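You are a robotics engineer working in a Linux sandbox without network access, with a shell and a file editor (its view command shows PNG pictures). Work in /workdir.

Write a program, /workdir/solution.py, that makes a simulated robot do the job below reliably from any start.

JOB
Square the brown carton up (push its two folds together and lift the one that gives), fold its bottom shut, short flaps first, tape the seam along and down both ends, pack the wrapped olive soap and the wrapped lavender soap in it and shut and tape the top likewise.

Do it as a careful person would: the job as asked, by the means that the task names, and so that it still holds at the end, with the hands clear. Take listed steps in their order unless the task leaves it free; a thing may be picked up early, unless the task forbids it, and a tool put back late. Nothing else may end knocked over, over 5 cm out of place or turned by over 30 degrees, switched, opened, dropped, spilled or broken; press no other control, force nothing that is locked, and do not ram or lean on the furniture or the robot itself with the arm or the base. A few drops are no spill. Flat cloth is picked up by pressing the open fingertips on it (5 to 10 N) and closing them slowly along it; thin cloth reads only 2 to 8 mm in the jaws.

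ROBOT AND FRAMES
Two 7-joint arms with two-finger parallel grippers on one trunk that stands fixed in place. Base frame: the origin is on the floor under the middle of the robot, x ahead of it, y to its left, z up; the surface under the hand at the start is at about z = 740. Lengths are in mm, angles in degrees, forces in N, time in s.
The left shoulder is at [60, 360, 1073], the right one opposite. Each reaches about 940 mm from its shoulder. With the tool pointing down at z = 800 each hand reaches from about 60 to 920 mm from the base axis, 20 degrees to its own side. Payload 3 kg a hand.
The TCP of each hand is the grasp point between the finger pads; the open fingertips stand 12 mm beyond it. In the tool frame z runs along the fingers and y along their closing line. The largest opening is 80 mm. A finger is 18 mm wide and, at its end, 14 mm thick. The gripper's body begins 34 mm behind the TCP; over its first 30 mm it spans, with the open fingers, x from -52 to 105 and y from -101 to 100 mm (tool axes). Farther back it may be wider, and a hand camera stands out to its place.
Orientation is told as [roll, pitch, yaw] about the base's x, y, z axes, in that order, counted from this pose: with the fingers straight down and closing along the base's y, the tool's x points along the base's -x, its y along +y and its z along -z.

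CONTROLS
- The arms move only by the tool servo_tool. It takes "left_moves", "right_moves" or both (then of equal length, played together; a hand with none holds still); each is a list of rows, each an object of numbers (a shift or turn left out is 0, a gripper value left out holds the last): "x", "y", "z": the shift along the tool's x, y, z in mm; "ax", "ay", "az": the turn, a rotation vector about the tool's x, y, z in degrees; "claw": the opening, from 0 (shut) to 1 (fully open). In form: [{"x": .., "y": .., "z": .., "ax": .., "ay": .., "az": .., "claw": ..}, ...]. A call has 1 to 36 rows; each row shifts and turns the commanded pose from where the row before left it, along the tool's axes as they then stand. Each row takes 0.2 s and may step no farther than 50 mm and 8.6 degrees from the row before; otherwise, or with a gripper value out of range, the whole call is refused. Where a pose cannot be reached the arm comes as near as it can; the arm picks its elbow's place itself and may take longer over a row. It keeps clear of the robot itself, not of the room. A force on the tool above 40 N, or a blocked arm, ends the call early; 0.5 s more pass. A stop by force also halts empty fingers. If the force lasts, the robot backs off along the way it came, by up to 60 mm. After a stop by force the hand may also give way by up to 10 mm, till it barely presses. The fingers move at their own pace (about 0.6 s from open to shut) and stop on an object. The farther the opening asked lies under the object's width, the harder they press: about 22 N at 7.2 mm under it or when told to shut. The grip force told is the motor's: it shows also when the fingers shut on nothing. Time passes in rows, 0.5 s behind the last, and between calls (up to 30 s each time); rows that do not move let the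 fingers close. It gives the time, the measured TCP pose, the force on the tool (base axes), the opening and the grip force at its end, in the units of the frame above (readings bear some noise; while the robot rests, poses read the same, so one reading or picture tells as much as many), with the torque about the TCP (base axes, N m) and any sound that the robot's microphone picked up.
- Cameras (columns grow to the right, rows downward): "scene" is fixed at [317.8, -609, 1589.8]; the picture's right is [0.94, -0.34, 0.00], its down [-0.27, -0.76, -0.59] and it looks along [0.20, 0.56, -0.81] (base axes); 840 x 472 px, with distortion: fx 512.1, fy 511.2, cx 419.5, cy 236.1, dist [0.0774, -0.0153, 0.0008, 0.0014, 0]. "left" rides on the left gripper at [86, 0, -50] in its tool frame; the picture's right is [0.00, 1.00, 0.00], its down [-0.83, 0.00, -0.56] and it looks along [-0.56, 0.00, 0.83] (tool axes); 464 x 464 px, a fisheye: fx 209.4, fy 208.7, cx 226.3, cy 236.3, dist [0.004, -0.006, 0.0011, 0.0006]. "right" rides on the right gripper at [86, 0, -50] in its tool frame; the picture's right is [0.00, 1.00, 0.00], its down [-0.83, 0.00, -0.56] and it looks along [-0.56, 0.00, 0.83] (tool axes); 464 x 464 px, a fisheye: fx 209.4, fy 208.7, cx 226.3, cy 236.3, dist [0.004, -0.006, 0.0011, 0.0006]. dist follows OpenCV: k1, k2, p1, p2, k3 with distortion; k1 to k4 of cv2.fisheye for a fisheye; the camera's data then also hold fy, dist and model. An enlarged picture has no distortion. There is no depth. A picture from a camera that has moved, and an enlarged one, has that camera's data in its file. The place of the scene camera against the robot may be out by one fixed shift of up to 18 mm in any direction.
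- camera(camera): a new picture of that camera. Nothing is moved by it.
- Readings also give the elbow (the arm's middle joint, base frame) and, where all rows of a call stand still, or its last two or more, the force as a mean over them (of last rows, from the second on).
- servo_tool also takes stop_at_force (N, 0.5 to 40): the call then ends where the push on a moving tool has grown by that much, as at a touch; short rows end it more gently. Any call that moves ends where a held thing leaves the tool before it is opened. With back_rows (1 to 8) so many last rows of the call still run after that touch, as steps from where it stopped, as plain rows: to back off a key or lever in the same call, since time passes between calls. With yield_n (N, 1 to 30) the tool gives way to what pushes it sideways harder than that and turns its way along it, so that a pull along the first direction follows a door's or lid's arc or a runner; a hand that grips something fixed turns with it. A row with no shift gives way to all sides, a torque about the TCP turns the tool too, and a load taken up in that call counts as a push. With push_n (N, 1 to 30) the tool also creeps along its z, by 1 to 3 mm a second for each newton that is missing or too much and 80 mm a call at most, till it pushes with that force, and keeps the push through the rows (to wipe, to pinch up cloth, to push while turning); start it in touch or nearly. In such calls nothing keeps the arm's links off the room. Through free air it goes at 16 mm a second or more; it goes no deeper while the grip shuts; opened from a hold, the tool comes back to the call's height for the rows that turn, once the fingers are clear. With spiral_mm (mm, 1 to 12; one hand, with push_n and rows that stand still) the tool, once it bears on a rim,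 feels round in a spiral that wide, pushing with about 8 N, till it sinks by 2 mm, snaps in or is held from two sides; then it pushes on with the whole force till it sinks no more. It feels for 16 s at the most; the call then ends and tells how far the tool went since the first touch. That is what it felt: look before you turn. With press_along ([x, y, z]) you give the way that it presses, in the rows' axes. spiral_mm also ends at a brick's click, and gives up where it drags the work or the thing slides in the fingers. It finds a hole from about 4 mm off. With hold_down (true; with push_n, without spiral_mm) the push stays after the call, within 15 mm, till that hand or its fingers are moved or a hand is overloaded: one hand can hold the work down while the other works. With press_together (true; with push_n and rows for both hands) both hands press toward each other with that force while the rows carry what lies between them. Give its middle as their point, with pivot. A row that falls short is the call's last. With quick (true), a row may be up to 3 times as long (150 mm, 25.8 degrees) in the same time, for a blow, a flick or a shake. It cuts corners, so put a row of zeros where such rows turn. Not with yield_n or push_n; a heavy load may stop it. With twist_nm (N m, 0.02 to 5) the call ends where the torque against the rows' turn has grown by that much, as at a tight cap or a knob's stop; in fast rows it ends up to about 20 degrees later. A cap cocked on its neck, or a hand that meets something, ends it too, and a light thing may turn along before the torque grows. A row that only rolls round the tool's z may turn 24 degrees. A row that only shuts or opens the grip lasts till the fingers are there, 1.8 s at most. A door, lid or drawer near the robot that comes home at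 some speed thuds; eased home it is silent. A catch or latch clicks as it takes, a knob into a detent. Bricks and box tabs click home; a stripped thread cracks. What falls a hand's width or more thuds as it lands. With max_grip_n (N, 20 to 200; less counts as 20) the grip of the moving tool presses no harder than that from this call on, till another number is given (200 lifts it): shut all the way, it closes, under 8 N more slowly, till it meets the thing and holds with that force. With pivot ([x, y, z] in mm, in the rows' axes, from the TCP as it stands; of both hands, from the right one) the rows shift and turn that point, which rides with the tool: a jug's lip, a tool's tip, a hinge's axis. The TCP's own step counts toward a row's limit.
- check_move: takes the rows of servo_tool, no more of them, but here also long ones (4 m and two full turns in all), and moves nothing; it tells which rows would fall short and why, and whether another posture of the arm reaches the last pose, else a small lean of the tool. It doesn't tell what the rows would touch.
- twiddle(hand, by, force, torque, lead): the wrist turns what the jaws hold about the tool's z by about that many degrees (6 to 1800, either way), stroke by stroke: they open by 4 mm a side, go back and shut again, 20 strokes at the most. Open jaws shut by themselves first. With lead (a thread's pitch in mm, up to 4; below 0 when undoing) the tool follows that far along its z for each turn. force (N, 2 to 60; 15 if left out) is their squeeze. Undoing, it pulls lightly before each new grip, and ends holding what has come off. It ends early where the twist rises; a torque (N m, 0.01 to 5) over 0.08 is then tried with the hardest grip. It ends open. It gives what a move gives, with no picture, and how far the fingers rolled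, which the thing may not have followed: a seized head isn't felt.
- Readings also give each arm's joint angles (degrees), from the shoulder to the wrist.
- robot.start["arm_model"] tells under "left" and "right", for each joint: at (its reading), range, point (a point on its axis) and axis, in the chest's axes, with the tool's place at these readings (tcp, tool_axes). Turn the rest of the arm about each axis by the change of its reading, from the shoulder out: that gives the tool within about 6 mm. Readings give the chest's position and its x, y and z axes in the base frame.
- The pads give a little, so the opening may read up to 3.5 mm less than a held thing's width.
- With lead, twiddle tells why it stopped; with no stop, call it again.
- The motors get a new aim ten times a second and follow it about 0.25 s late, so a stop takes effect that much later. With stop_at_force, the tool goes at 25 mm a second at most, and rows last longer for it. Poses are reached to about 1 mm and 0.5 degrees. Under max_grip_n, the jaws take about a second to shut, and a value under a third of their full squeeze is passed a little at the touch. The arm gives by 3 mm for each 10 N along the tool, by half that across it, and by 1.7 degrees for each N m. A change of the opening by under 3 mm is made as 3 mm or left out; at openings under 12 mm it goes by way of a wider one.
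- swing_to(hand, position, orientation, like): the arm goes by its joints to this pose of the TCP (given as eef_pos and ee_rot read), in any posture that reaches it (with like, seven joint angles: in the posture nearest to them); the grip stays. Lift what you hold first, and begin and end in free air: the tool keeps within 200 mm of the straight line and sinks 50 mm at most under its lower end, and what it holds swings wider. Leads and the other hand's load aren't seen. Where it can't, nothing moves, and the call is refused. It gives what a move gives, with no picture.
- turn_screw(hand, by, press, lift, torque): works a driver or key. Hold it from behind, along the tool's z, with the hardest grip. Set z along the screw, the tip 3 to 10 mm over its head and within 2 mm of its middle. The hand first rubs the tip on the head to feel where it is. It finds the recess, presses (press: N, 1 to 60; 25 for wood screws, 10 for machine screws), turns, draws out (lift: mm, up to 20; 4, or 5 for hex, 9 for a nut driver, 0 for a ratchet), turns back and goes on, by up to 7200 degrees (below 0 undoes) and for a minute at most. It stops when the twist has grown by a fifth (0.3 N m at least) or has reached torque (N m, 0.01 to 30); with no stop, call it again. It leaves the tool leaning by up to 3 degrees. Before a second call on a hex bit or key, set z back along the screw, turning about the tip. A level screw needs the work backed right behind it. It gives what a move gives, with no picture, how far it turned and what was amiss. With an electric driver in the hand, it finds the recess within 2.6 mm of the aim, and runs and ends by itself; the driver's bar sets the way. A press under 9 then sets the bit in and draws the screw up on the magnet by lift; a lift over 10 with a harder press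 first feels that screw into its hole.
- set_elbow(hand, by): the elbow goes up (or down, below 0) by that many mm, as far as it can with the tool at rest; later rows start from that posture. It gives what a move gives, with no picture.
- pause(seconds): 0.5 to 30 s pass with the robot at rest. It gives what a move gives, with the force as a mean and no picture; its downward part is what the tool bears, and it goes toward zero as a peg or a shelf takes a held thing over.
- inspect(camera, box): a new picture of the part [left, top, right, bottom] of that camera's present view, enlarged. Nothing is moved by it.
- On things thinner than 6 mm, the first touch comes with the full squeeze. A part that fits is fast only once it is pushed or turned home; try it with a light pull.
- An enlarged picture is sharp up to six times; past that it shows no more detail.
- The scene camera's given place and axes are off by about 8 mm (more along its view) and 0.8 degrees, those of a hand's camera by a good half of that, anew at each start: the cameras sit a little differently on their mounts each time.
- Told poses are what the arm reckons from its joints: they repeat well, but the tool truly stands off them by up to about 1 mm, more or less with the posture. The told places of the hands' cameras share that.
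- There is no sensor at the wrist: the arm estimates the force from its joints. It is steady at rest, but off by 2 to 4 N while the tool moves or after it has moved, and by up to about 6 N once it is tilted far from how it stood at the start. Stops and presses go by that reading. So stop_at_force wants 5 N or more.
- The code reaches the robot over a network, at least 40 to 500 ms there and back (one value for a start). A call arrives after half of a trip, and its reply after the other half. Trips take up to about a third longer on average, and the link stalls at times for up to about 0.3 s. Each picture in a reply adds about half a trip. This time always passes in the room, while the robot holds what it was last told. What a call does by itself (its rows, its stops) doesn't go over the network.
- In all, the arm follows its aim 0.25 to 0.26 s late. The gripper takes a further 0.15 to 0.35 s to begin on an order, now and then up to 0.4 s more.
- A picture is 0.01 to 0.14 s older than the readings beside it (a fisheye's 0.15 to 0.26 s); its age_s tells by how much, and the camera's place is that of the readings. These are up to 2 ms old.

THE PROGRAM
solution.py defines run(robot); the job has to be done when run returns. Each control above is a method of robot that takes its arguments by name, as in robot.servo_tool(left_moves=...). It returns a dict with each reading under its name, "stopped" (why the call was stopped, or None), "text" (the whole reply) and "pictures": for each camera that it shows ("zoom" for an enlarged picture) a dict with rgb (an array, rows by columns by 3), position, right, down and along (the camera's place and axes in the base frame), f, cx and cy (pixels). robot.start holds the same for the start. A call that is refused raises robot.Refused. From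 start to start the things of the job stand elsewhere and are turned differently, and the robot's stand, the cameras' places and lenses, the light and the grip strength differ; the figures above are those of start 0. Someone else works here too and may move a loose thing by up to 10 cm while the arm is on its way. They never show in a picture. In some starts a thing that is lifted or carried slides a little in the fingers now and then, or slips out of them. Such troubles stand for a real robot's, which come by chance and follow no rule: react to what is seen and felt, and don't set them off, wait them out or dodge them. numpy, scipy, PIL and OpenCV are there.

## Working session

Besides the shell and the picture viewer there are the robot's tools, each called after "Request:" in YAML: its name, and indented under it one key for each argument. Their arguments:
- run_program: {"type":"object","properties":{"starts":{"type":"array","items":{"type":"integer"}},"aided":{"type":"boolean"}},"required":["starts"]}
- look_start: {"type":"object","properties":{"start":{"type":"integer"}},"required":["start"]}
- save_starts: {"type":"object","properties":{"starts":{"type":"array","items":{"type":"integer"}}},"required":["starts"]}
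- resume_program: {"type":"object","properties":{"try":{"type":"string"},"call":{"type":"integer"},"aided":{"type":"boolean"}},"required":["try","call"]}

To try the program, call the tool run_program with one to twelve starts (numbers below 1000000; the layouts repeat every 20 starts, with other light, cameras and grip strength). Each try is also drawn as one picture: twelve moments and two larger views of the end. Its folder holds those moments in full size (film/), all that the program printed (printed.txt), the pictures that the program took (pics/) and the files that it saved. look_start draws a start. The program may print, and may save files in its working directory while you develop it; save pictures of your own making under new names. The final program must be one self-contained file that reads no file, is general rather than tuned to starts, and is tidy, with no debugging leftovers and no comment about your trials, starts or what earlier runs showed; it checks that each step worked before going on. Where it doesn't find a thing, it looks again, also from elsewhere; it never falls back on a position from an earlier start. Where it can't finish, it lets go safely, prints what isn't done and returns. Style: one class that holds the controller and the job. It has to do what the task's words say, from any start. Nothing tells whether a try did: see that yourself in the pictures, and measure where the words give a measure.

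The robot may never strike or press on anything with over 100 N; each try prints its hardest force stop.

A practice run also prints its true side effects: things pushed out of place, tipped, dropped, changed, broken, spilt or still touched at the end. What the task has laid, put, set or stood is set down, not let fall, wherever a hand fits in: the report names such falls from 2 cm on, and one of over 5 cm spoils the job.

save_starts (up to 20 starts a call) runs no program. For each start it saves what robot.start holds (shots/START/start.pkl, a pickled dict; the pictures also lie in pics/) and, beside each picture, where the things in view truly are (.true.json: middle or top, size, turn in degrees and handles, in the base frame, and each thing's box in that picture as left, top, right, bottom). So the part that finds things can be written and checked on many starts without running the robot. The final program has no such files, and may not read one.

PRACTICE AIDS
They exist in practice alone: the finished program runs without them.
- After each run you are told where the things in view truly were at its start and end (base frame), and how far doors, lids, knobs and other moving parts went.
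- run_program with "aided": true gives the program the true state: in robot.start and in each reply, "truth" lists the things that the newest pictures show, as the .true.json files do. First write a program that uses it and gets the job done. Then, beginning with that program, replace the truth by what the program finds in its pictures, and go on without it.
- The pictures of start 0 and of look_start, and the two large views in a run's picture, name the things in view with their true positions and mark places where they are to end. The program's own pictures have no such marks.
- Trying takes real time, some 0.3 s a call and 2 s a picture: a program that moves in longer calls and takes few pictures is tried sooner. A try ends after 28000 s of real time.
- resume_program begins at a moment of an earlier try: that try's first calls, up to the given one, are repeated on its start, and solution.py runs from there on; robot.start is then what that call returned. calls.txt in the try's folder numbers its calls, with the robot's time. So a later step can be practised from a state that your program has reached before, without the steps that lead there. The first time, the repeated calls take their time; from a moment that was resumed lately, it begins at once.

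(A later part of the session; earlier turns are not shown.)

```bash
cd /workdir; cat src/b_ctl.py
```

```text
class Packer:
    """Drives the two arms and does the job; a step that cannot be done raises RuntimeError."""

    def __init__(self, robot):
        self.robot = robot
        self.state = dict(robot.start)
        self.aim = {hand: self.pose(hand) for hand in HANDS}
        self.heard = []
        self.mount = {hand: np.zeros(6) for hand in HANDS}
        self.table_colour = {}
        self.ground = self.fixtures = self.obstacles = self.spot = self.sweep = None
        self.carton = self.tube = self.gun = self.gun_home = None
        self.soaps = {}
        self.rim = TABLE + FLAP + HEIGHT
        self.flap_angle = self.skew = self.gun_slip = 0.0

    # ---- moving ----

    def call(self, control, **arguments):
        reply = getattr(self.robot, control)(**arguments)
        self.state.update(reply)
        for line in reply['text'].splitlines():
            if 'heard' in line:
                self.heard += re.findall(r'\b(?:rip|snap)\b', line)
        dbg_reply(self, control, reply)  #D
        return reply

    def pose(self, hand):
        turn = Rotation.from_euler('xyz', self.state[hand + '_ee_rot'], degrees=True).as_matrix()
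        return vec(*self.state[hand + '_eef_pos']), turn @ TOOL_DOWN

    def force(self, hand):
        return vec(*self.state[hand + '_wrist_force'])

    def squeeze(self):
        """How hard the hands press on what lies between them."""
        return (self.force('left')[1] - self.force('right')[1]) / 2

    def width(self, hand):
        return self.state[hand + '_width']

    def grips(self, hand):
        """Whether the hand is shut on something thicker than card."""
        return self.width(hand) > 10 and self.state[hand + '_grip_force'] > 10

    def move(self, left=None, right=None, step=35, loaded=False, opening=None, again=True, **options):
        """Take one hand or both through lists of poses; tells whether they got through unstopped.

        The arms give under load, so a loaded move goes on from the last aim and not from the measured pose.
        A jolt may trip the force limit, so after such a stop the rest of the way is tried once more, slowly.
        """
        ways = {hand: way for hand, way in (('left', left), ('right', right)) if way}
        if not loaded:
            self.aim.update({hand: self.pose(hand) for hand in ways})
        tracks = {hand: [self.aim[hand]] for hand in ways}
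        for goals in zip(*ways.values()):
            legs = [(track, *track[-1], *goal) for track, goal in zip(tracks.values(), goals)]
            count = max(math.ceil(max(np.linalg.norm(q - p) / step, angle_between(a, b) / 7, 1))
                        for _, p, a, q, b in legs)
            for track, p, a, q, b in legs:
                turn = Rotation.from_matrix(a.T @ b).as_rotvec()
                track += [(p + (q - p) * k / count, a @ Rotation.from_rotvec(turn * k / count).as_matrix())
                          for k in range(1, count + 1)]
        for first in range(0, len(next(iter(tracks.values()))) - 1, 36):
            parts = {hand: track[first:first + 37] for hand, track in tracks.items()}
            moves = {hand + '_moves': self.rows(part, opening) for hand, part in parts.items()}
            reply = self.call('servo_tool', **moves, **options)
            if reply['stopped'] or 'out of reach' in reply['text']:
                self.aim.update({hand: self.pose(hand) for hand in ways})
                jolt = re.search(r'row (\d+).*passed its limit', reply['stopped'] or '')
                if not jolt or not again or 'stop_at_force' in options:
                    return False
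                rest = {hand: track[first + int(jolt[1]) - 1:] for hand, track in tracks.items()}
                return self.move(**rest, step=min(step, 6), opening=opening, again=False, **options)
            self.aim.update({hand: part[-1] for hand, part in parts.items()})
        return True

    @staticmethod
    def rows(track, opening):
        rows = []
        for (p, a), (q, b) in zip(track, track[1:]):
            steps = (*a.T @ (q - p), *Rotation.from_matrix(a.T @ b).as_rotvec(degrees=True))
            rows.append(dict(zip(('x', 'y', 'z', 'ax', 'ay', 'az'), map(float, steps))))
            if opening is not None:
                rows[-1]['claw'] = opening / 80
        return rows

    def go(self, hand, *way, **options):
        self.need(self.move(**{hand: way}, **options), f'the {hand} hand does not get through')

    def both(self, pairs, **options):
        self.need(self.move(*zip(*pairs), **options), 'the hands do not get through')

    def glide(self, hand, pose, **options):
        """Move a hand whose fingers point down, turning it the way round that its wrist allows."""
        position, rotation = self.pose(hand)
        yaw = (wrist_yaw(hand, rotation) + wrist_yaw(hand, pose[1])) / 2
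        return self.move(**{hand: [((position + pose[0]) / 2, down(yaw)), pose]}, **options)

    def swing(self, hand, pose, elbow_out=0):
        """Go through free air by the joints, into the posture with the elbow up, or that many degrees out."""
        side, bearing = HANDS[hand], heading(pose[0][:2] - SHOULDERS[hand])
        like = [-side * bearing - elbow_out, 15, elbow_out, 120, 0, 55, side * (wrist_yaw(hand, pose[1]) - bearing)]
        angles = Rotation.from_matrix(pose[1] @ TOOL_DOWN).as_euler('xyz', degrees=True)
        for _ in range(2):
            try:
                return not self.call('swing_to', hand=hand, position=pose[0].tolist(), orientation=angles.tolist(),
                                     like=like)['stopped']
            except self.robot.Refused:
                print('   REFUSED', hand, pose[0], str(__import__('sys').exc_info()[1])[:200]); dbg_q(self, 'q')  #D
                if not self.glide(hand, pose):
                    return False
        return True

    def feel(self, hand, *way, force, **options):
        """Move a hand till it meets something; tells whether it did."""
        through = self.move(**{hand: way}, stop_at_force=force, **options)
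        self.need(through or self.state['stopped'], f'the {hand} hand cannot reach')
        return not through

    def shifted(self, hand, *shift):
        position, rotation = self.pose(hand)
        return position + vec(*shift), rotation

    def jaws(self, opening, *hands):
        self.call('servo_tool', **{hand + '_moves': [{'claw': opening / 80}, {}, {}] for hand in hands})

    @staticmethod
    def need(condition, trouble):
        if not condition:
            raise RuntimeError(trouble)

    # ---- seeing ----

    def look(self, *hands):
        """A view from each of these hands' cameras, taken at rest."""
        self.call('pause', seconds=0.5)
        return [self.view(hand, self.call('camera', camera=hand)['pictures'][hand]) for hand in hands]

    def view(self, hand, picture):
        smooth = cv2.GaussianBlur(picture['rgb'].astype(np.float32), (0, 0), 0.7) + 2
        chroma = np.log(smooth[..., ::2] / smooth[..., 1:2])
        if hand not in self.table_colour:
            middle = chroma[40:280, 80:390].reshape(-1, 2)
            colour = np.median(middle[middle[:, 0] < -0.06], axis=0)
            for _ in range(4):
                colour = np.median(middle[np.linalg.norm(middle - colour, axis=1) < 0.1], axis=0)
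            self.table_colour[hand] = colour
        told = np.column_stack([picture['right'], picture['down'], picture['along']])
        view = {'hand': hand, 'told': (vec(*picture['position']), Rotation.from_matrix(told).as_matrix()),
                'focal': vec(picture['f'], picture['fy']), 'centre': vec(picture['cx'], picture['cy']),
                'dist': vec(*picture['dist']), 'chroma': chroma - self.table_colour[hand],
                'grey': cv2.cvtColor(picture['rgb'], cv2.COLOR_RGB2GRAY)}
        return self.mounted(view, self.mount[hand])

    @staticmethod
    def mounted(view, error):
        """The view with its camera shifted and turned on its mount by this much."""
        position, told = view['told']
        turn = Rotation.from_rotvec(np.radians(error[3:])).as_matrix()
        return dict(view, position=position + told @ error[:3], axes=told @ turn)

    def calibrate(self, views):
        """Find how each camera sits on its mount: rays to the same detail in two views must meet."""
        sift, found = cv2.SIFT_create(1500, contrastThreshold=0.02, enable_precise_upscale=True), []
        for view in views:
            mask = np.zeros_like(view['grey'])
            cv2.circle(mask, tuple(int(c) for c in view['centre']), 210, 255, -1)
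            mask[int(view['centre'][1]) + 50:] = 0
            points, marks = sift.detectAndCompute(view['grey'], mask)
            flat = (vec(*(point.pt for point in points)) - view['centre']) / view['focal']
            flat = cv2.fisheye.undistortPoints(flat[:, None], np.eye(3), view['dist'])[:, 0]
            rays = np.column_stack([flat, np.ones(len(flat))])
            found.append((rays / np.linalg.norm(rays, axis=1, keepdims=True), marks))
        pairs = []
        for i, j in itertools.combinations(range(len(views)), 2):
            good = [(a.queryIdx, a.trainIdx) for a, b in cv2.BFMatcher().knnMatch(found[i][1], found[j][1], k=2)
                    if a.distance < 0.75 * b.distance]
            if good:
                pairs.append((i, j, found[i][0][[a for a, _ in good]], found[j][0][[b for _, b in good]]))

        def misses(errors):
            cameras = [self.mounted(view, errors[:6] if view['hand'] == 'left' else errors[6:]) for view in views]
            result = []
            for i, j, first, second in pairs:
                a, b = first @ cameras[i]['axes'].T, second @ cameras[j]['axes'].T
                base = unit(cameras[j]['position'] - cameras[i]['position'])
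                across_a, across_b = np.cross(base, a), np.cross(base, b)
                result.append(210 * np.sum(across_a * b, 1) / np.sqrt(np.sum(across_a ** 2 + across_b ** 2, 1)))
            return np.concatenate(result)

        errors, spread = np.zeros(12), np.tile([4, 4, 4, 0.4, 0.4, 0.4], 2)
        for limit in (7, 1.5, 0.8):
            keep = np.abs(misses(errors)) < limit
            errors = least_squares(lambda e: np.concatenate([misses(e)[keep], 0.5 * e / spread]), errors,
                                   loss='soft_l1', f_scale=0.3, x_scale=spread).x
        print('calib', keep.sum(), len(keep), np.std(misses(errors)[keep]).round(2), errors.round(2).tolist())  #D
        self.need(keep.sum() > 40, 'the cameras see too little detail to be calibrated')
        self.mount = {'left': errors[:6], 'right': errors[6:]}
        return [self.mounted(view, self.mount[view['hand']]) for view in views]

    @staticmethod
    def fit(views, colours, shape, guess, steps, plain=0):
        """Move a shape (convex parts, the first few plain ones of other colours) till it best covers these colours.

        It starts from the guess, or from the best of several. Gives the shape's parameters and a grade up to 1:
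        the share of it that has the colour, less that of its surround.
        """
        guesses, steps, frames = np.atleast_2d(vec(*guess)), vec(*steps), []
        corners = np.vstack([part for guess in guesses for part in shape(guess)])
        middle = (corners.min(0) + corners.max(0)) / 2
        radius = np.linalg.norm(corners - middle, axis=1).max() + 3 * steps[0]
        for view in views:
            facing = axes(middle - view['position'], view['axes'][:, 0])
            focal = 170 * np.linalg.norm(middle - view['position']) / radius
            grid = (np.arange(400) - 200) / focal
            rays = np.stack(np.broadcast_arrays(grid[None, :], grid[:, None], 1.0), -1) @ facing.T
            chroma, shown = sample(view, view['position'] + rays, 'chroma')
            frames.append((view['position'], facing, focal, (likeness(chroma, colours) * shown).astype(np.float32)))

        def outlines(values):
            parts = shape(values)
            for position, facing, focal, weight in frames:
                mask = np.zeros(weight.shape, np.uint8)
                for k in np.argsort([-np.linalg.norm(part.mean(0) - position) for part in parts]):
                    local = (parts[k] - position) @ facing
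                    uv = np.rint(16 * (local[:, :2] / np.maximum(local[:, 2:], 10) * focal + 200)).astype(np.int32)
                    cv2.fillConvexPoly(mask, cv2.convexHull(uv), int(k >= plain), shift=4)
                yield mask, weight

        def cost(values):
            return -sum(float(weight[mask > 0].sum()) for mask, weight in outlines(values))

        guess = min(guesses, key=cost)
        for scale in (1, 0.4, 0.15):
            simplex = np.vstack([guess, guess + np.diag(steps * scale)])
            guess = minimize(cost, guess, method='Nelder-Mead',
                             options={'initial_simplex': simplex, 'xatol': 0.1, 'fatol': 1e9}).x
        inside, around = [], []
        for mask, weight in outlines(guess):
            inside.append(weight[(mask > 0) & (weight != 0)] > 0)
            around.append(weight[(cv2.dilate(mask, np.ones((21, 21))) > cv2.dilate(mask, np.ones((7, 7))))] > 0)
        inside, around = np.concatenate(inside), np.concatenate(around)
        return guess, inside.mean() - around.mean() if len(inside) > 500 else 0.0

    @staticmethod
    def plan(views, colours, z):
        """For each cell of the map, at height z: how many views show these colours there, and how many see it."""
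        hits = seen = 0
        for view in views:
            chroma, shown = sample(view, map_points(z), 'chroma')
            hits, seen = hits + (shown & (likeness(chroma, colours) > 0)), seen + shown
        return hits, seen

    def patches(self, views, colours, z, bridge=1):
        """The patches that have these colours at height z in most of the views that see them."""
        hits, seen = self.plan(views, colours, z)
        mask = cv2.morphologyEx((hits > 0.6 * seen).astype(np.uint8), cv2.MORPH_OPEN, np.ones((2, 2)))
        return blobs(cv2.morphologyEx(mask, cv2.MORPH_CLOSE, np.ones((bridge, bridge))))

    def find_flat(self, views):
        """The flat carton's place; the slots between its upper flaps tell its two folds apart."""
        for patch in self.patches(views, ['card'], TABLE + 10, bridge=4)[:2]:
            guess, length, width = long_axis(patch)
            if length < 250 or width < 150:
                continue
            place, grade = self.fit(views, ['card'], flat_shape, guess, (12, 12, 5))
            if grade > 0.7:
                strip = np.stack(np.meshgrid(np.arange(-60, 61), np.r_[-115:-60, 60:115], [10]), -1)[:, :, 0]
                shade = 0
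                for view in views:
                    grey, shown = sample(view, placed(place, strip), 'grey')
                    shade = shade + (grey * shown).sum(0) / np.maximum(shown.sum(0), 1) * shown.all(1).mean()
                return place + vec(0, 0, 0 if shade[15:36].min() < shade[85:106].min() else 180)
        return None

    def find_soap(self, views, name, yaw=-60, foot=TABLE):
        """A soap's place, its yaw counted nearest to the one given, and the height that it lies with."""
        ends = self.patches(views, [name], foot + 30)
        for pair in itertools.combinations([end for end in ends[:4] if len(end) > 12], 2):
            a, b = (end.mean(0) for end in pair)
            if 70 < np.linalg.norm(a - b) < 115:
                guess, fits = (*(a + b) / 2, heading(a - b)), []
                for width, height, bonus in ((SOAP[1], SOAP[2], 0.03), (SOAP[2], SOAP[1], 0)):
                    place, grade = self.fit(views, [name], lambda p: soap_shape(p, width, height, foot), guess,
                                            (6, 6, 6), plain=1)
                    fits.append((grade + bonus, height, place))
                grade, height, place = max(fits, key=lambda f: f[:2])
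                if grade < 0.8: print(f'  {name} grades', np.round([f[0] * 100 for f in fits]))  #D
                if grade > 0.6:
                    return vec(*place[:2], yaw + wrap(place[2] - yaw, 180), height)
        return None

    def find_rolls(self, views):
        """For each patch with the tape gun's colours: the middle of its roll, and the way from there to its far end."""
        for patch in self.patches(views, ['roll', 'red'], TABLE + 40, bridge=5)[:3]:
            gaps = np.linalg.norm(patch[:, None] - patch[::3], axis=2)
            roll = patch[(gaps < 52).sum(1).argmax()]
            yield roll, max(patch - roll, key=np.linalg.norm)

    def find_gun(self, views):
        """The place of the tape gun, if it lies flat and hub up."""
        for roll, handle in self.find_rolls(views):
            if np.linalg.norm(handle) > 100:
                yaw = heading(-handle) - 8
                guess = (*placed((*roll, yaw), (-36, -10, 0))[:2], yaw)
                place, grade = self.fit(views, ['roll', 'red'], lambda p: gun_shape(p)[1:], guess, (8, 8, 5))
                if 0.5 < grade < 0.8: print('  gun grade', round(grade, 2))  #D
                if grade > 0.72:
                    return vec(*place[:2], wrap(place[2]))
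        return None

    def find_fallen_gun(self, views):
        """The tape gun's place, roll and pitch, whichever way it has come to lie or lean."""
        fits = []
        for roll, handle in self.find_rolls(views):
            for lie in GUN_LIES * int(np.linalg.norm(handle) > 30):
                guesses = [(*(vec(*roll, 0) - gun_pose((0, 0, yaw), *lie)[1] @ (36, 10, 26))[:2], yaw, *lie)
                           for yaw in range(0, 360, 15)]
                fits.append(self.fit(views, ['roll', 'red'], gun_shape, guesses, (10, 10, 6, 12, 8), plain=1))
                print('  fallen', lie, fits[-1][0], round(fits[-1][1], 2))  #D
            if max((grade for _, grade in fits), default=0) > 0.55:
                return max(fits, key=lambda f: f[1])[0]
        return None
```

```bash
cd /workdir; cat src/c_survey.py src/d_square.py
```

```text
    # ---- finding the things and making room ----

    def overview(self, count=1):
        """Views of the whole table from up to three places for each hand."""
        views = []
        for x, y, z, turn, lean in ((500, 240, 1160, 0, 0), (480, 230, 1090, 45, -12), (620, 300, 1120, 90, 28))[:count]:
            poses = [(vec(x, side * y - 40, z), rot(Z, side * (90 - turn)) @ leaning(hand, lean))
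                     for hand, side in HANDS.items()]
            self.move(*([pose] for pose in poses), opening=80)
            views += self.look(*HANDS)
        return views

    def survey(self):
        views = [self.view(hand, self.robot.start['pictures'][hand]) for hand in HANDS]
        self.both([[self.shifted(hand, -30, 30 * side, 70) for hand, side in HANDS.items()]])
        views = self.calibrate(views + self.overview(3))[2:]
        for _ in range(3):
            self.carton, self.gun = self.find_flat(views), self.find_gun(views)
            self.soaps = {name: self.find_soap(views, name) for name in ('olive', 'lavender')}
            if all(thing is not None for thing in (self.carton, self.gun, *self.soaps.values())):
                break
            views = self.overview(3)
        else:
            raise RuntimeError('the carton, the tape gun and both soaps are not all to be seen')
        self.gun_home = self.gun
        self.map_table(views)
        self.spot = self.choose_spot()
        self.sweep = [self.carton]
        for _ in range(3):
            self.sweep += list(self.route_flat(self.sweep[-1]))
        dbg_survey(self)  #D

    def map_table(self, views):
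        """For each cell of the map: how far it lies within the table's edge, and how far from what must stay."""
        hits, seen = self.plan(views, ['table'], TABLE)
        bare = cv2.morphologyEx((hits > 0.4 * seen).astype(np.uint8), cv2.MORPH_OPEN, np.ones((4, 4)))
        free = blobs(bare)[0]
        front = np.percentile([free[free[:, 1] == y, 0].min() for y in np.unique(free[:, 1]) if abs(y) < 350], 25)
        side = np.median([free[free[:, 0] == x, 1].max() for x in np.unique(free[:, 0]) if front < x < front + 300])
        top = ((MAP_X[:, None] >= front) & (MAP_Y[None, :] <= side)).astype(np.uint8)
        gun = footprint([placed(self.gun, block((-153, 153), (-62, 62), [0]))])
        loose = footprint(flat_shape(self.carton) + [np.vstack(soap_shape(soap)) for soap in self.soaps.values()])
        covered = top & (1 - bare) & (1 - cv2.dilate(loose, np.ones((11, 11)))) & (1 - cv2.dilate(gun, np.ones((17, 17))))
        fixed = cv2.morphologyEx(covered, cv2.MORPH_OPEN, np.ones((6, 6)))
        self.ground, self.fixtures, self.obstacles = depth(top), depth(1 - fixed), depth(1 - (fixed | gun))
        print('table front', front, 'left', side)  #D

    def choose_spot(self):
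        """Where to work: on the table, with room for the gun, and placed and turned so that the right arm can tape."""
        def merit(place):
            square = (*place[:2], 0)
            lack = min(room(self.ground, square, (-113, 113), (-113, 250)) - 20,
                       room(self.fixtures, place, (-130, 195), (-120, 80)) - 15,
                       room(self.fixtures, square, (-130, 130), (-505, 130)) - 15, 0)
            return 10 * lack - 0.3 * abs(place[0] - 560) - 0.3 * abs(place[1] - 110) - max(0, 650 - sum(place[:2]))

        return max((vec(x, y, np.interp(x, (480, 560), (12, 7))) for x in range(450, 661, 10) for y in range(0, 201, 10)),
                   key=merit)

    def choose_parking(self, name, packing):
        """A place for this soap: out of the way of the work, and where the tilted left hand can take it to pack it.

        The first must hold till the soap is packed, the second only when it is.
        """
        soap = self.soaps[name][:3]
        others = [part for key, place in self.soaps.items() if key != name for part in soap_shape(place)]
        zones = (((-140, 140), (-280, 140)), ((-55, 55), (0, 290)), ((-260, 260), (-60, 60)))
        parts = [placed(self.spot, block(xs, ys, [0])) for xs, ys in zones]
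        parts += [np.vstack(flat_shape(place)) for place in self.sweep]
        idle, beside = depth(1 - footprint(parts)), depth(1 - footprint(others))
        around = depth(1 - footprint([placed(self.carton if packing else self.spot, block((-115, 115), (-127, 127), [0]))]))

        def merit(place):
            wrist = placed(place, (150, 0, 0))[:2]
            reach, wrist_reach = np.linalg.norm(vec(place[:2], wrist) - SHOULDERS['left'], axis=1)
            lack = min(room(self.ground, place, (-60, 60), (-26, 26)) - 12, room(beside, place, (-60, 60), (-55, 55)) - 10,
                       room(self.obstacles, place, (-130, 70), (-105, 105)) - 25, 740 - reach, reach - 345, 0)
            in_the_way = min(room(idle, place, (-60, 60), (-26, 26)) - 10, 0)
            awkward = min(room(around, place, (-130, 180), (-90, 90)) - 10, 770 - wrist_reach, wrist_reach - reach - 40,
                          room(self.obstacles, place, (0, 180), (-105, 105)) - 25, wrist[1] - self.spot[1] - 210, 0)
            lack += awkward if packing else in_the_way + max(awkward, -10) / 2
            return 20 * lack - 0.3 * np.linalg.norm(place[:2] - soap[:2]) + 160 * np.array_equal(place[:2], soap[:2])

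        choices = [vec(x, y, yaw) for x in range(380, 800, 15) for y in range(200, 520, 10) for yaw in (-90, -40, 0)]
        self.last_merit = max(map(merit, choices))  #D
        choices += [soap + (0, 0, turn) for turn in (-180, 0, 180) if -160 < soap[2] + turn < 45]
        return max(choices, key=merit)

    def hover(self, hand, place, ahead=0):
        out = placed(place, (ahead, 0, 0))[:2] - SHOULDERS[hand]
        position = vec(*SHOULDERS[hand] + unit(out) * np.clip(np.linalg.norm(out), 300, 720), TABLE + 220)
        self.swing(hand, (position, rot(Z, place[2]) @ rot(Y, 15) @ TOOL_DOWN))

    def search(self, hand, find, last, ahead=0, retrieve=None):
        """Hold the hand over a thing and find it there; if it is gone, look over the table and try again."""
        for _ in range(6):
            if last is not None:
                self.hover(hand, last, ahead)
                found = find(self.look(hand))
                if found is not None and np.linalg.norm(found[:2] - last[:2]) < 20:
                    return found
                last = found
            if last is None:
                self.rise()
                last = (retrieve or find)(self.overview(3))
        raise RuntimeError('a thing cannot be found any more')

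    def rise(self):
        """Take the hands straight up, but not the one with the gun; the left one first lets go of a flap."""
        if 1.5 < self.width('left') < 10:
            self.jaws(40, 'left')
        hands = ['left'] if self.holds_gun() else HANDS
        self.move(*([self.shifted(hand, 0, 0, max(1, 1060 - self.pose(hand)[0][2]))] for hand in hands), step=25)

    def park_left(self):
        self.swing('left', (vec(450, 380, 1100), TOOL_DOWN))

    def see_soap(self, name):
        last = self.soaps[name]
        self.soaps[name] = self.search('left', lambda views: self.find_soap(views, name, np.clip(last[2], -70, -45)), last)
        print(name, self.soaps[name], dbg_true(f'wrapped {name} soap'))  #D

    def soap_grip(self, name, place, tilt, foot=TABLE):
        """The left hand across the soap's width. A tilt raises the camera's side, and the grip lies toward that side."""
        return placed(place, (-0.8 * tilt, 0, self.soaps[name][3] - 7), foot), rot(Z, place[2]) @ rot(Y, tilt) @ TOOL_DOWN

    def pick_soap(self, name, tilt):
        """Take a soap up from where it was last seen; tells whether the hand holds it."""
        soap = self.soaps[name]
        grip = self.soap_grip(name, soap, tilt)
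        self.swing('left', raised(grip, 200), elbow_out=0.7 * tilt)
        self.go('left', raised(grip, 30), opening=70)
        if not self.feel('left', grip, force=10, step=5):
            self.jaws(0, 'left')
            if abs(self.width('left') - (SOAP[1] + SOAP[2] - soap[3])) < 6:
                if self.move(left=[raised(grip, 50)], step=15) and self.width('left') > 30:
                    return True
        self.let_go('left', 70, 100)
        return False

    def let_go(self, hand, opening, rise):
        self.jaws(opening, hand)
        self.go(hand, self.shifted(hand, 0, 0, rise), step=20)

    def put_down(self, hand):
        """Lower what a hand holds onto whatever is under it, and let go."""
        self.move(**{hand: [self.shifted(hand, 0, 0, TABLE + 15 - self.pose(hand)[0][2])]}, stop_at_force=8, step=5)
        self.let_go(hand, min(self.width(hand) + 20, 80), 100)

    def set_soap(self, name, place, tilt):
        """Set the soap that the left hand holds down on the table."""
        grip = self.soap_grip(name, place, tilt)
        if self.glide('left', raised(grip, 50), step=25):
            self.move(left=[raised(grip, 12)], step=15)
        if self.grips('left'):
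            self.move(left=[self.shifted('left', 0, 0, grip[0][2] - 1 - self.pose('left')[0][2])], stop_at_force=8, step=4)
            self.soaps[name][:3] = place[:3]
        self.let_go('left', 70, 110)

    def park_soap(self, name, packing=False):
        """Move a soap aside unless it lies well; the hand ends over it."""
        for _ in range(6):
            self.see_soap(name)
            soap, goal = self.soaps[name], self.choose_parking(name, packing)
            print('park', name, soap, goal)  #D
            if np.array_equal(goal[:2], soap[:2]):
                soap[:3] = goal
                return
            if self.pick_soap(name, 0):
                self.set_soap(name, goal, 0)
        raise RuntimeError(f'the {name} soap cannot be set aside')

    def park_soaps(self):
        """Set the soaps aside, the one with more room for the fingers first."""
        def finger_room(name):
            other = next(place for key, place in self.soaps.items() if key != name)
            fingers = placed(self.soaps[name], ((0, -45, 0), (0, 45, 0)))
            body = placed(other, block(np.linspace(-60, 60, 9), (-26, 26), [0]))
            return np.linalg.norm(fingers[:, None] - body, axis=2).min()

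        for name in sorted(self.soaps, key=finger_room, reverse=True):
            self.park_soap(name)

    # ---- squaring the carton up ----

    def see_flat(self):
        for attempt in range(3):
            if attempt == 0:
                self.both([[(vec(self.carton[0], self.carton[1] + side * 170, 1000), leaning(hand, 10))
                            for hand, side in HANDS.items()]], opening=0)
            found = self.find_flat(self.overview(attempt + 1) if attempt else self.look(*HANDS))
            if found is not None:
                self.carton = found
                dbg_flat(self)  #D
                return
        raise RuntimeError('the flat carton cannot be found')

    def route_flat(self, start):
        """Places for the flat carton to slide through: to where it has room to turn, round, and on to the spot."""
        goal = self.spot[:2] - (0, END_WALL / 2)
        turn = wrap(-90 - start[2])
        part = turn / max(1, math.ceil(abs(turn) / 70))

        def route(via, spacing):
            way = [start, vec(*via, start[2]), vec(*via, start[2] + part)]
            way += [vec(*goal, start[2] + part)] * int(part == turn)
            return np.vstack([start] + [np.linspace(a, b, 2 + int(max(abs(b - a) / spacing)))[1:]
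                                        for a, b in zip(way, way[1:])])

        def merit(via):
            lack = [min(room(self.obstacles, place, (-186, 186), (-127, 127)) - 20,
                        room(self.ground, place, (-60, 60), (-60, 60)), 0) for place in route(via, (40, 40, 12))[1:]]
            return 5 * sum(lack) - np.linalg.norm(via - goal)

        vias = [goal + (x, y) for x in range(-120, 61, 20) for y in range(-100, 41, 20)]
        return route(max(vias, key=merit), (9, 9, 2.5))

    def slide_flat(self):
        """Press on the flat carton with a fingertip of each hand and slide it to the work spot."""
        for _ in range(7):
            self.see_flat()
            off = placed(self.carton, (-END_WALL / 2, 0, 0))[:2] - self.spot[:2]
            if np.linalg.norm(off) < 15 and abs(wrap(self.carton[2] + 90)) < 4:
                self.sweep = []
                return
            way = self.route_flat(self.carton)
            print('route', way[0], way[-1])  #D
            middle = (way[0][2] + way[-1][2]) / 2
            toward = rot(Z, -middle) @ Y
            far = min(160 / max(abs(toward[0]), 0.01), 105 / max(abs(toward[1]), 0.01))

            holds = {'left': toward * far, 'right': toward * (far - 210)}
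            if np.linalg.norm(placed(way[0], holds['left'])[:2] - SHOULDERS['left']) > 850:
                holds, way = {'right': toward * (far - 40)}, way[:15]

            def pressing(places, height):
                return {hand: [stretched(hand, placed(place, hold + Z * height), rot(Z, place[2] - middle) @ leaning(hand, 0))
                               for place in places] for hand, hold in holds.items()}

            for height, step in ((150, 35), (30, 35), (13, 4)):
                self.need(self.move(**pressing(way[:1], height), step=step, opening=0), 'the flat carton is out of reach')
            self.move(**pressing([way[0]] * 8, 13), loaded=True, push_n=10)
            dbg(self, 'pressed'); dbg_q(self, 'q')  #D
            self.move(**pressing(way[1:], 13), loaded=True, push_n=10)
            dbg(self, 'slid'); dbg_q(self, 'q')  #D
            self.move(**{hand: [self.shifted(hand, 0, 0, 80)] for hand in holds}, step=20)
            self.carton = way[-1]
        raise RuntimeError('the flat carton does not slide to the work spot')

    def watch(self, middle, height):
        """Views of the carton from above its left and its right side."""
        for hand, side in HANDS.items():
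            self.swing(hand, (vec(middle[0], middle[1] + side * 160, height + 220), leaning(hand, 15)))
        return self.look(*HANDS)

    def see_tube(self):
        """Find the lying carton anew: its place and the angle of its end walls."""
        for _ in range(3):
            views = self.watch(self.tube, TABLE + 150)
            fits = [self.fit(views, ['card'], tube_shape, (*self.tube[:3], angle), (15, 15, 4, 10)) for angle in (85, 45, 8)]
            found, grade = max(fits, key=lambda f: f[1])
            print('tube', found, round(grade, 2), dbg_true('brown carton'), TRUTH.get('brown carton right wall', {}).get('now'))  #D
            if grade > 0.7:
                self.tube = found
                return
            self.rise()
            for patch in self.patches(self.overview(2), ['card'], TABLE + 50, bridge=4)[:1]:
                self.tube[:2] = patch.mean(0) + (0, 35)
        raise RuntimeError('the lying carton cannot be found')

    def see_lying(self):
        if self.tube is not None:
            self.see_tube()
            self.carton = vec(*placed(self.tube, (END_WALL / 2, 0, 0))[:2], self.tube[2])

    def square_up(self):
        """Push the two folds together, lift the one that gives, and fold on past square so that it stays."""
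        flat = self.tube is None or self.tube[3] < 12
        if flat:
            self.slide_flat()
            self.tube = vec(*placed(self.carton, (-END_WALL / 2, 0, 0))[:2], self.carton[2], 2.3)
        place, turn = self.tube, rot(Z, self.tube[2] + 90)

        def stop(push, angle):
            lean = np.interp(angle, (20, 30, 60), (5, 8, 20))
            return tip(placed(place, (push - 130, 0, 0.8 * (lean - 5))), turn @ leaning('left', lean), (9, 0, 12))

        def fold(push, angle, press, lean=None):
            lean = lean or np.interp(angle, (30, 88), (15, 35))
            corner = (110 + END_WALL * cos(angle) - push, 0, 7 + END_WALL * sin(angle) - press)
            return tip(placed(place, corner), turn @ leaning('right', -lean), (-9, 0, 1.3))

        def folds(push, angle, press=0):
            return stop(push, angle), fold(push, angle, press)

        apart = folds(-12, place[3])
        self.both([[raised(pose, height) for pose in apart] for height in (120 if flat else 200, 15)], opening=80)
        self.both([[raised(pose, 3) for pose in apart]], step=5)
        self.both([apart], step=0.6, loaded=True)
        push = 9
        for _ in range(2 * int(flat)):
            self.both([folds(push, place[3])], step=3, loaded=True)
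            dbg(self, f'squeezed {push:.1f}')  #D
            push = min(push + (29 - self.squeeze()) / 2.2, 20)
        self.need(not flat or self.squeeze() > 12, 'the folds are not between the fingers')
        # angle of the end walls, squeeze let out, press from above
        stages = ((6, 0, 0), (12, 2, 0), (20, 5, 1), (30, 7, 1), (45, 8, 1), (60, 9, 2), (75, 9, 2), (88, 10, 6))
        for angle, ease, press in stages:
            if angle > place[3]:
                self.both([folds(push - ease, angle, press)], step=5, loaded=True)
        self.go('left', self.shifted('left', 0, 40, 20), self.shifted('left', 0, 170, 200), step=20)
        self.go('right', *[fold(-36, angle, 6, 42) for angle in (104, 114, 122)], step=6, loaded=True)
        self.feel('right', *[fold(-36, angle, 6, 42) for angle in (128, 135, 142)], force=15, step=5, loaded=True)
        dbg(self, 'limit')  #D
        self.go('right', *[fold(-30, angle, -2, 35) for angle in range(125, 70, -10)], step=8)
        self.go('right', self.shifted('right', 0, -40, 100))
        self.tube[1] -= 30
        self.see_tube()
        self.need(self.tube[3] > 70, 'the carton does not stay square')
```

```bash
cd /workdir; cat src/e_shut.py src/g_pack.py src/z_tail.py
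```

```text
    # ---- turning the carton ----

    def see_standing(self, long_angle, short_angle):
        """Find the standing carton anew; its upper flaps are thought to stand at these angles. Gives the views."""
        for _ in range(3):
            views = self.watch(self.carton, self.rim)
            found, grade = self.fit(views, ['card', 'roll'],
                                    lambda p: standing_shape(p, self.rim, min(p[3], 90), short_angle, p[4]),
                                    (*self.carton[:3], long_angle, 0), (12, 12, 5, -10, 6))
            dbg_standing(self, found, grade)  #D
            if grade > 0.7:
                self.carton, self.flap_angle, self.skew = found[:3], *found[3:]
                return views
            self.rise()
            for patch in self.patches(self.overview(2), ['card', 'roll'], self.rim, bridge=4)[:1]:
                x, y, yaw = long_axis(patch)[0]
                self.carton = vec(x, y, self.carton[2] + wrap(yaw - self.carton[2], 180))
        raise RuntimeError('the carton does not stand as it should')

    def pinch(self, middle, half, yaw, roll, tilt=0):
        """The carton between the left fingertips, which are its pivot, and the open right ones, which roll it."""
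        turn = rot(Z, yaw)
        return (tip(middle + turn @ Y * half, turn @ leaning('left', 55), (-9, 0, 12)),
                tip(middle - turn @ Y * half, turn @ rot(X, -tilt) @ level(roll), (9 * min(tilt, 1), 0, 12)))

    def take_carton(self, middle, half, yaw, roll, tilt=0):
        """Bring the hands down on both sides of the carton and press it between them."""
        self.go('right', (middle + (0, -160 - half, 210), level(-90 if roll > -120 else roll)), opening=80)
        self.jaws(0, 'left')
        self.both([self.pinch(middle + Z * 140, half + 85, yaw, roll), self.pinch(middle, half + 20, yaw, roll, tilt)])
        loose = self.squeeze()
        self.both([self.pinch(middle, half - 4.5, yaw, roll, tilt)], step=4, loaded=True)
        dbg(self, f'pinched {loose:.1f} {self.squeeze():.1f}')  #D
        self.need(self.squeeze() > loose + 3, 'the carton is not between the hands')

    def leave_carton(self, middle, half, yaw, roll, tilt=0):
        """Set the pressed carton down and take the hands away."""
        self.both([self.pinch(middle + Z * height, half - 4.5, yaw, roll, tilt) for height in (35, 0)], step=6, loaded=True)
        dbg(self, 'down')  #D
        self.both([self.pinch(middle, half + 20, yaw, roll, tilt)], step=5, loaded=True)
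        self.both([self.pinch(middle + Z * 75, half + 85, yaw, min(roll, 30)),
                   self.pinch(middle + Z * 230, half + 130, yaw, -90)])

    def stand_on_top(self):
        """A quarter turn that brings the bottom flaps up."""
        yaw = wrap(self.tube[2] + 90)
        middle = placed(self.tube, (END_WALL / 2 * cos(self.tube[3]), 0, 88))
        self.take_carton(middle, HALF_LENGTH, yaw, -25)
        self.both([self.pinch(middle + Z * 80, HALF_LENGTH - 4.5, yaw, roll) for roll in (-25, 20, 65)], step=10, loaded=True)
        self.leave_carton(vec(*middle[:2], TABLE + FLAP + HEIGHT / 2), HALF_LENGTH, yaw, 65)
        self.carton = vec(*placed((*middle[:2], yaw), (-10, 0, 0))[:2], yaw - 90)
        self.see_standing(0, 0)

    def off_spot(self):
        return np.linalg.norm(self.carton[:2] - self.spot[:2]) > 45 or abs(self.carton[2] - self.spot[2]) > 16

    def steer(self):
        """Take the carton by a long flap and slide it round till it stands on the work spot, its seam along x."""
        start = vec(*self.carton[:2], wrap(self.carton[2] + 45, 180) - 45)

        def by_flap(place, height=0):
            return placed(place, (0, HALF_WIDTH - 2, FLAP - 15 + height), self.rim), down(place[2])

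        self.go('right', self.shifted('right', 0, -150, 0))
        self.go('left', by_flap(start, 80), opening=45)
        self.go('left', by_flap(start), step=15)
        self.jaws(0, 'left')
        dbg(self, f"flap held {self.width('left')}")  #D
        self.need(self.width('left') > 1.5, 'the fingers miss the flap')
        self.go('left', *[by_flap(place) for place in np.linspace(start, self.spot, 16)[1:]], step=15, loaded=True)
        self.let_go('left', 40, 80)
        self.carton = self.spot.copy()
        self.see_standing(0, 0)
        self.need(not self.off_spot(), 'the carton is not on the work spot')

    def regain(self, long_angle, short_angle):
        """Find the standing carton, and put it back on the work spot if it has strayed."""
        self.see_standing(long_angle, short_angle)
        self.carton[2] = wrap(self.carton[2], 180)
        if self.off_spot():
            start, goal = (placed(place, (0, 0, 5 - HEIGHT / 2), self.rim) for place in (self.carton, self.spot))
            self.take_carton(start, HALF_WIDTH, self.carton[2], 0, 18)
            self.both([self.pinch(start + Z * 35, HALF_WIDTH - 4.5, self.carton[2], 0, 18)], step=6, loaded=True)
            self.leave_carton(goal - Z, HALF_WIDTH, self.spot[2], 0, 18)
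            self.carton = self.spot.copy()
            self.see_standing(long_angle, short_angle)

    # ---- folding the flaps ----

    def at(self, along, across, height):
        """A point over the standing carton: along its seam, to the left of it, above its rim."""
        return placed(self.carton, (along, across, height), self.rim)

    def mirrored(self, across, height, lean, along=0):
        return [tip(self.at(side * along, side * across, height), rot(Z, self.carton[2]) @ leaning(hand, lean))
                for hand, side in HANDS.items()]

    def spread_long_flaps(self):
        """Bend the long flaps outward, so that a hand fits between them, and draw the walls square by them."""
        shear = 75 * sin(self.skew)

        def pushing(angle, along):
            return self.mirrored(66 + 46 * sin(angle), 46 * cos(angle) + 4 * sin(angle), 20, along)

        square = -2 * np.sign(shear)
        self.both([self.mirrored(50, 120, 20, shear)], opening=0)
        self.both([self.mirrored(50, 46, 20, shear)], step=15)
        self.both([pushing(angle, np.interp(angle, (15, 60), (shear, square))) for angle in np.linspace(0, 85, 15)],
                  step=8, loaded=True)
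        dbg(self, 'spread')  #D
        self.both([pushing(angle, square) for angle in (70, 50, 25)] + [self.mirrored(90, 130, 20)], step=12, loaded=True)
        self.see_standing(-42, 0)
        self.need(self.flap_angle < -25, 'the long flaps do not stay open')

    def fold_short_flaps(self):
        """Stroke both short flaps in at once, so far past flat that they spring back to flat.

        Each hand works with its inner finger and holds against the other: the carton slides easily.
        """
        def fingers(out, height):
            return [tip(self.at(side * out, 0, height), rot(Z, self.carton[2]) @ rot(Y, side * 10) @ leaning(hand, 0),
                        (0, -54, 12)) for hand, side in HANDS.items()]

        def stroking(angle):
            radius = 62 - angle * 0.26
            return fingers(111.5 - radius * sin(angle) + 2 * cos(angle), radius * cos(angle) + 2 * sin(angle) - 4)

        self.both([fingers(135, 130), fingers(130, 60)], opening=80)
        dbg_q(self, 'q')  #D
        self.both([stroking(angle) for angle in range(0, 91, 10)] + [fingers(72, -36)], step=7, loaded=True)
        dbg(self, 'stroked')  #D
        self.both([fingers(90, -36)], step=4, loaded=True)
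        dbg(self, 'creased')  #D
        self.both([fingers(72, -36), fingers(72, 25), fingers(90, 130)], step=12, loaded=True)
        self.see_standing(-42, 90)

    def fold_long_flaps(self):
        """Push both long flaps up from outside and down flat; they go down only if the short ones lie flat."""
        def pushing(angle):
            radius = 48 - angle / 20
            return self.mirrored(76 - radius * sin(angle) + 8 * cos(angle), radius * cos(angle) + 6 * sin(angle), 25)

        self.both([self.mirrored(165, 130, 25), self.mirrored(160, 48, 25)], opening=0)
        self.both([pushing(angle) for angle in np.linspace(0, 90, 16)], step=7, loaded=True)
        dbg(self, 'long')  #D
        self.both([pushing(angle) for angle in (80, 65, 50, 30)] + [self.mirrored(100, 130, 25)], step=12, loaded=True)
        self.see_standing(48, 90)
        self.need(self.flap_angle > 30, 'the long flaps do not fold in')

    def fold_flaps(self):
        def fold():
            self.fold_short_flaps()
            self.fold_long_flaps()

        def open_again():
            self.regain(0, 90)
            if self.flap_angle > -25:
                self.spread_long_flaps()

        self.persist(fold, open_again)

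    # ---- packing ----

    def turn_over(self):
        """A half turn that stands the carton on its taped bottom."""
        self.persist(lambda: self.take_carton(self.at(0, 0, -HEIGHT / 2 - 4), HALF_WIDTH, self.carton[2], -180),
                     lambda: self.regain(90, 90))
        yaw, middle = self.carton[2], self.at(0, 0, 0)
        self.both([self.pinch(vec(*middle[:2], TABLE + 190), HALF_WIDTH - 4.5, yaw, roll) for roll in (-180, -120, -60, 0)],
                  step=10, loaded=True)
        self.leave_carton(vec(*middle[:2], TABLE + HEIGHT / 2 + 6), HALF_WIDTH, yaw, 0, 18)
        self.rim = TABLE + HEIGHT + 2
        self.see_standing(0, 0)

    def packed(self, name, floor):
        """Whether this soap is seen in the carton."""
        self.hover('left', self.carton - (0, 0, 90))
        views = self.look('left')
        for foot in (floor, TABLE + 3):
            found = self.find_soap(views, name, foot=foot)
            print('inside', found, dbg_true(f'wrapped {name} soap'))  #D
            if found is not None and np.linalg.norm(found[:2] - self.carton[:2]) < 90:
                self.soaps[name] = found
                return True
        return False

    def pack_soap(self, name, floor):
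        """Lay a soap across the middle of the carton, clear of the short flaps' swing."""
        def over(foot):
            return self.soap_grip(name, self.carton - (0, 0, 90), 30, foot)

        self.go('right', self.shifted('right', 0, -200, 0))
        self.park_soap(name, packing=True)
        self.need(self.pick_soap(name, 30), 'the fingers lose the soap')
        self.go('left', self.shifted('left', 0, 15, self.rim + 60 - TABLE))
        self.need(self.swing('left', over(self.rim + 110), elbow_out=35), 'the soap does not get to the carton')
        self.go('left', over(self.rim), step=20)
        self.feel('left', over(TABLE), force=8, step=4)
        dbg(self, f'set {self.pose("left")[0][2] - over(0)[0][2]:.1f} {self.width("left")}'); dbg_q(self, 'q')  #D
        self.need(self.pose('left')[0][2] < over(floor + 18)[0][2], 'the soap does not go into the carton')
        self.jaws(64, 'left')
        self.go('left', over(self.rim + 110), step=15)
        self.need(self.packed(name, floor), 'the soap is not seen in the carton')

    def pack(self):
        def pack_next():
            if not (strayed and self.packed(name, floor)):
                self.pack_soap(name, floor)

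        def put_back():
            strayed.append(name)
            if self.grips('left'):
                self.swing('left', raised(self.soap_grip(name, self.soaps[name], 30), 220), elbow_out=20)
                self.set_soap(name, self.soaps[name], 30)
                self.rise()
            self.jaws(70, 'left')
            self.regain(-42, 0)

        self.persist(self.spread_long_flaps, lambda: self.regain(-20, 0))
        floor = TABLE + 3
        for name in sorted(self.soaps, key=lambda name: (self.soaps[name][3], self.soaps[name][0])):
            strayed = []
            self.persist(pack_next, put_back, tries=6)
            self.see_standing(-42, 0)
            floor += self.soaps[name][3]

    # ---- the job ----

    def persist(self, step, recover=None, tries=4):
        """Do a step; where it fails, take the hands up, take stock with recover and try again."""
        for left in reversed(range(tries)):
            try:
                return step()
            except RuntimeError as trouble:
                if not left:
                    raise
                print(f'Trying again, as {trouble}.')
                self.rise()
                if recover:
                    recover()

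    def shut_bottom(self):
        self.persist(self.stand_on_top, self.see_tube)
        self.persist(self.steer, lambda: self.see_standing(0, 0))
        self.persist(self.spread_long_flaps, lambda: self.regain(-20, 0))
        self.fold_flaps()

    def clear_hands(self):
        """Set down whatever the hands still hold, and take them up."""
        with contextlib.suppress(RuntimeError, self.robot.Refused):
            if self.holds_gun():
                self.return_gun()
        for hand in filter(self.grips, HANDS):
            with contextlib.suppress(RuntimeError, self.robot.Refused):
                self.put_down(hand)
        with contextlib.suppress(self.robot.Refused):
            self.rise()

    def work(self):
        steps = [('finding the things', self.survey),
                 ('setting the soaps aside', lambda: self.persist(self.park_soaps)),
                 ('squaring the carton up', lambda: self.persist(self.square_up, self.see_lying)),
                 ('folding the bottom shut', self.shut_bottom),
                 ('taping the bottom', self.tape),
                 ('turning the carton over', self.turn_over),
                 ('packing the soaps', self.pack),
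                 ('folding the top shut', self.fold_flaps),
                 ('taping the top', self.tape)]
        steps = dbg_steps(self, steps)  #D
        try:
            while steps:
                steps[0][1]()
                dbg_save(self, steps[0][0])  #D
                steps.pop(0)
            print('The carton is packed and taped shut.')
        except (RuntimeError, self.robot.Refused) as trouble:
            dbg_fail(self, trouble)  #D
            print(f'Stopping, as {trouble}. Not done: ' + ', '.join(name for name, _ in steps) + '.')
        self.clear_hands()


def run(robot):
    Packer(robot).work()
```

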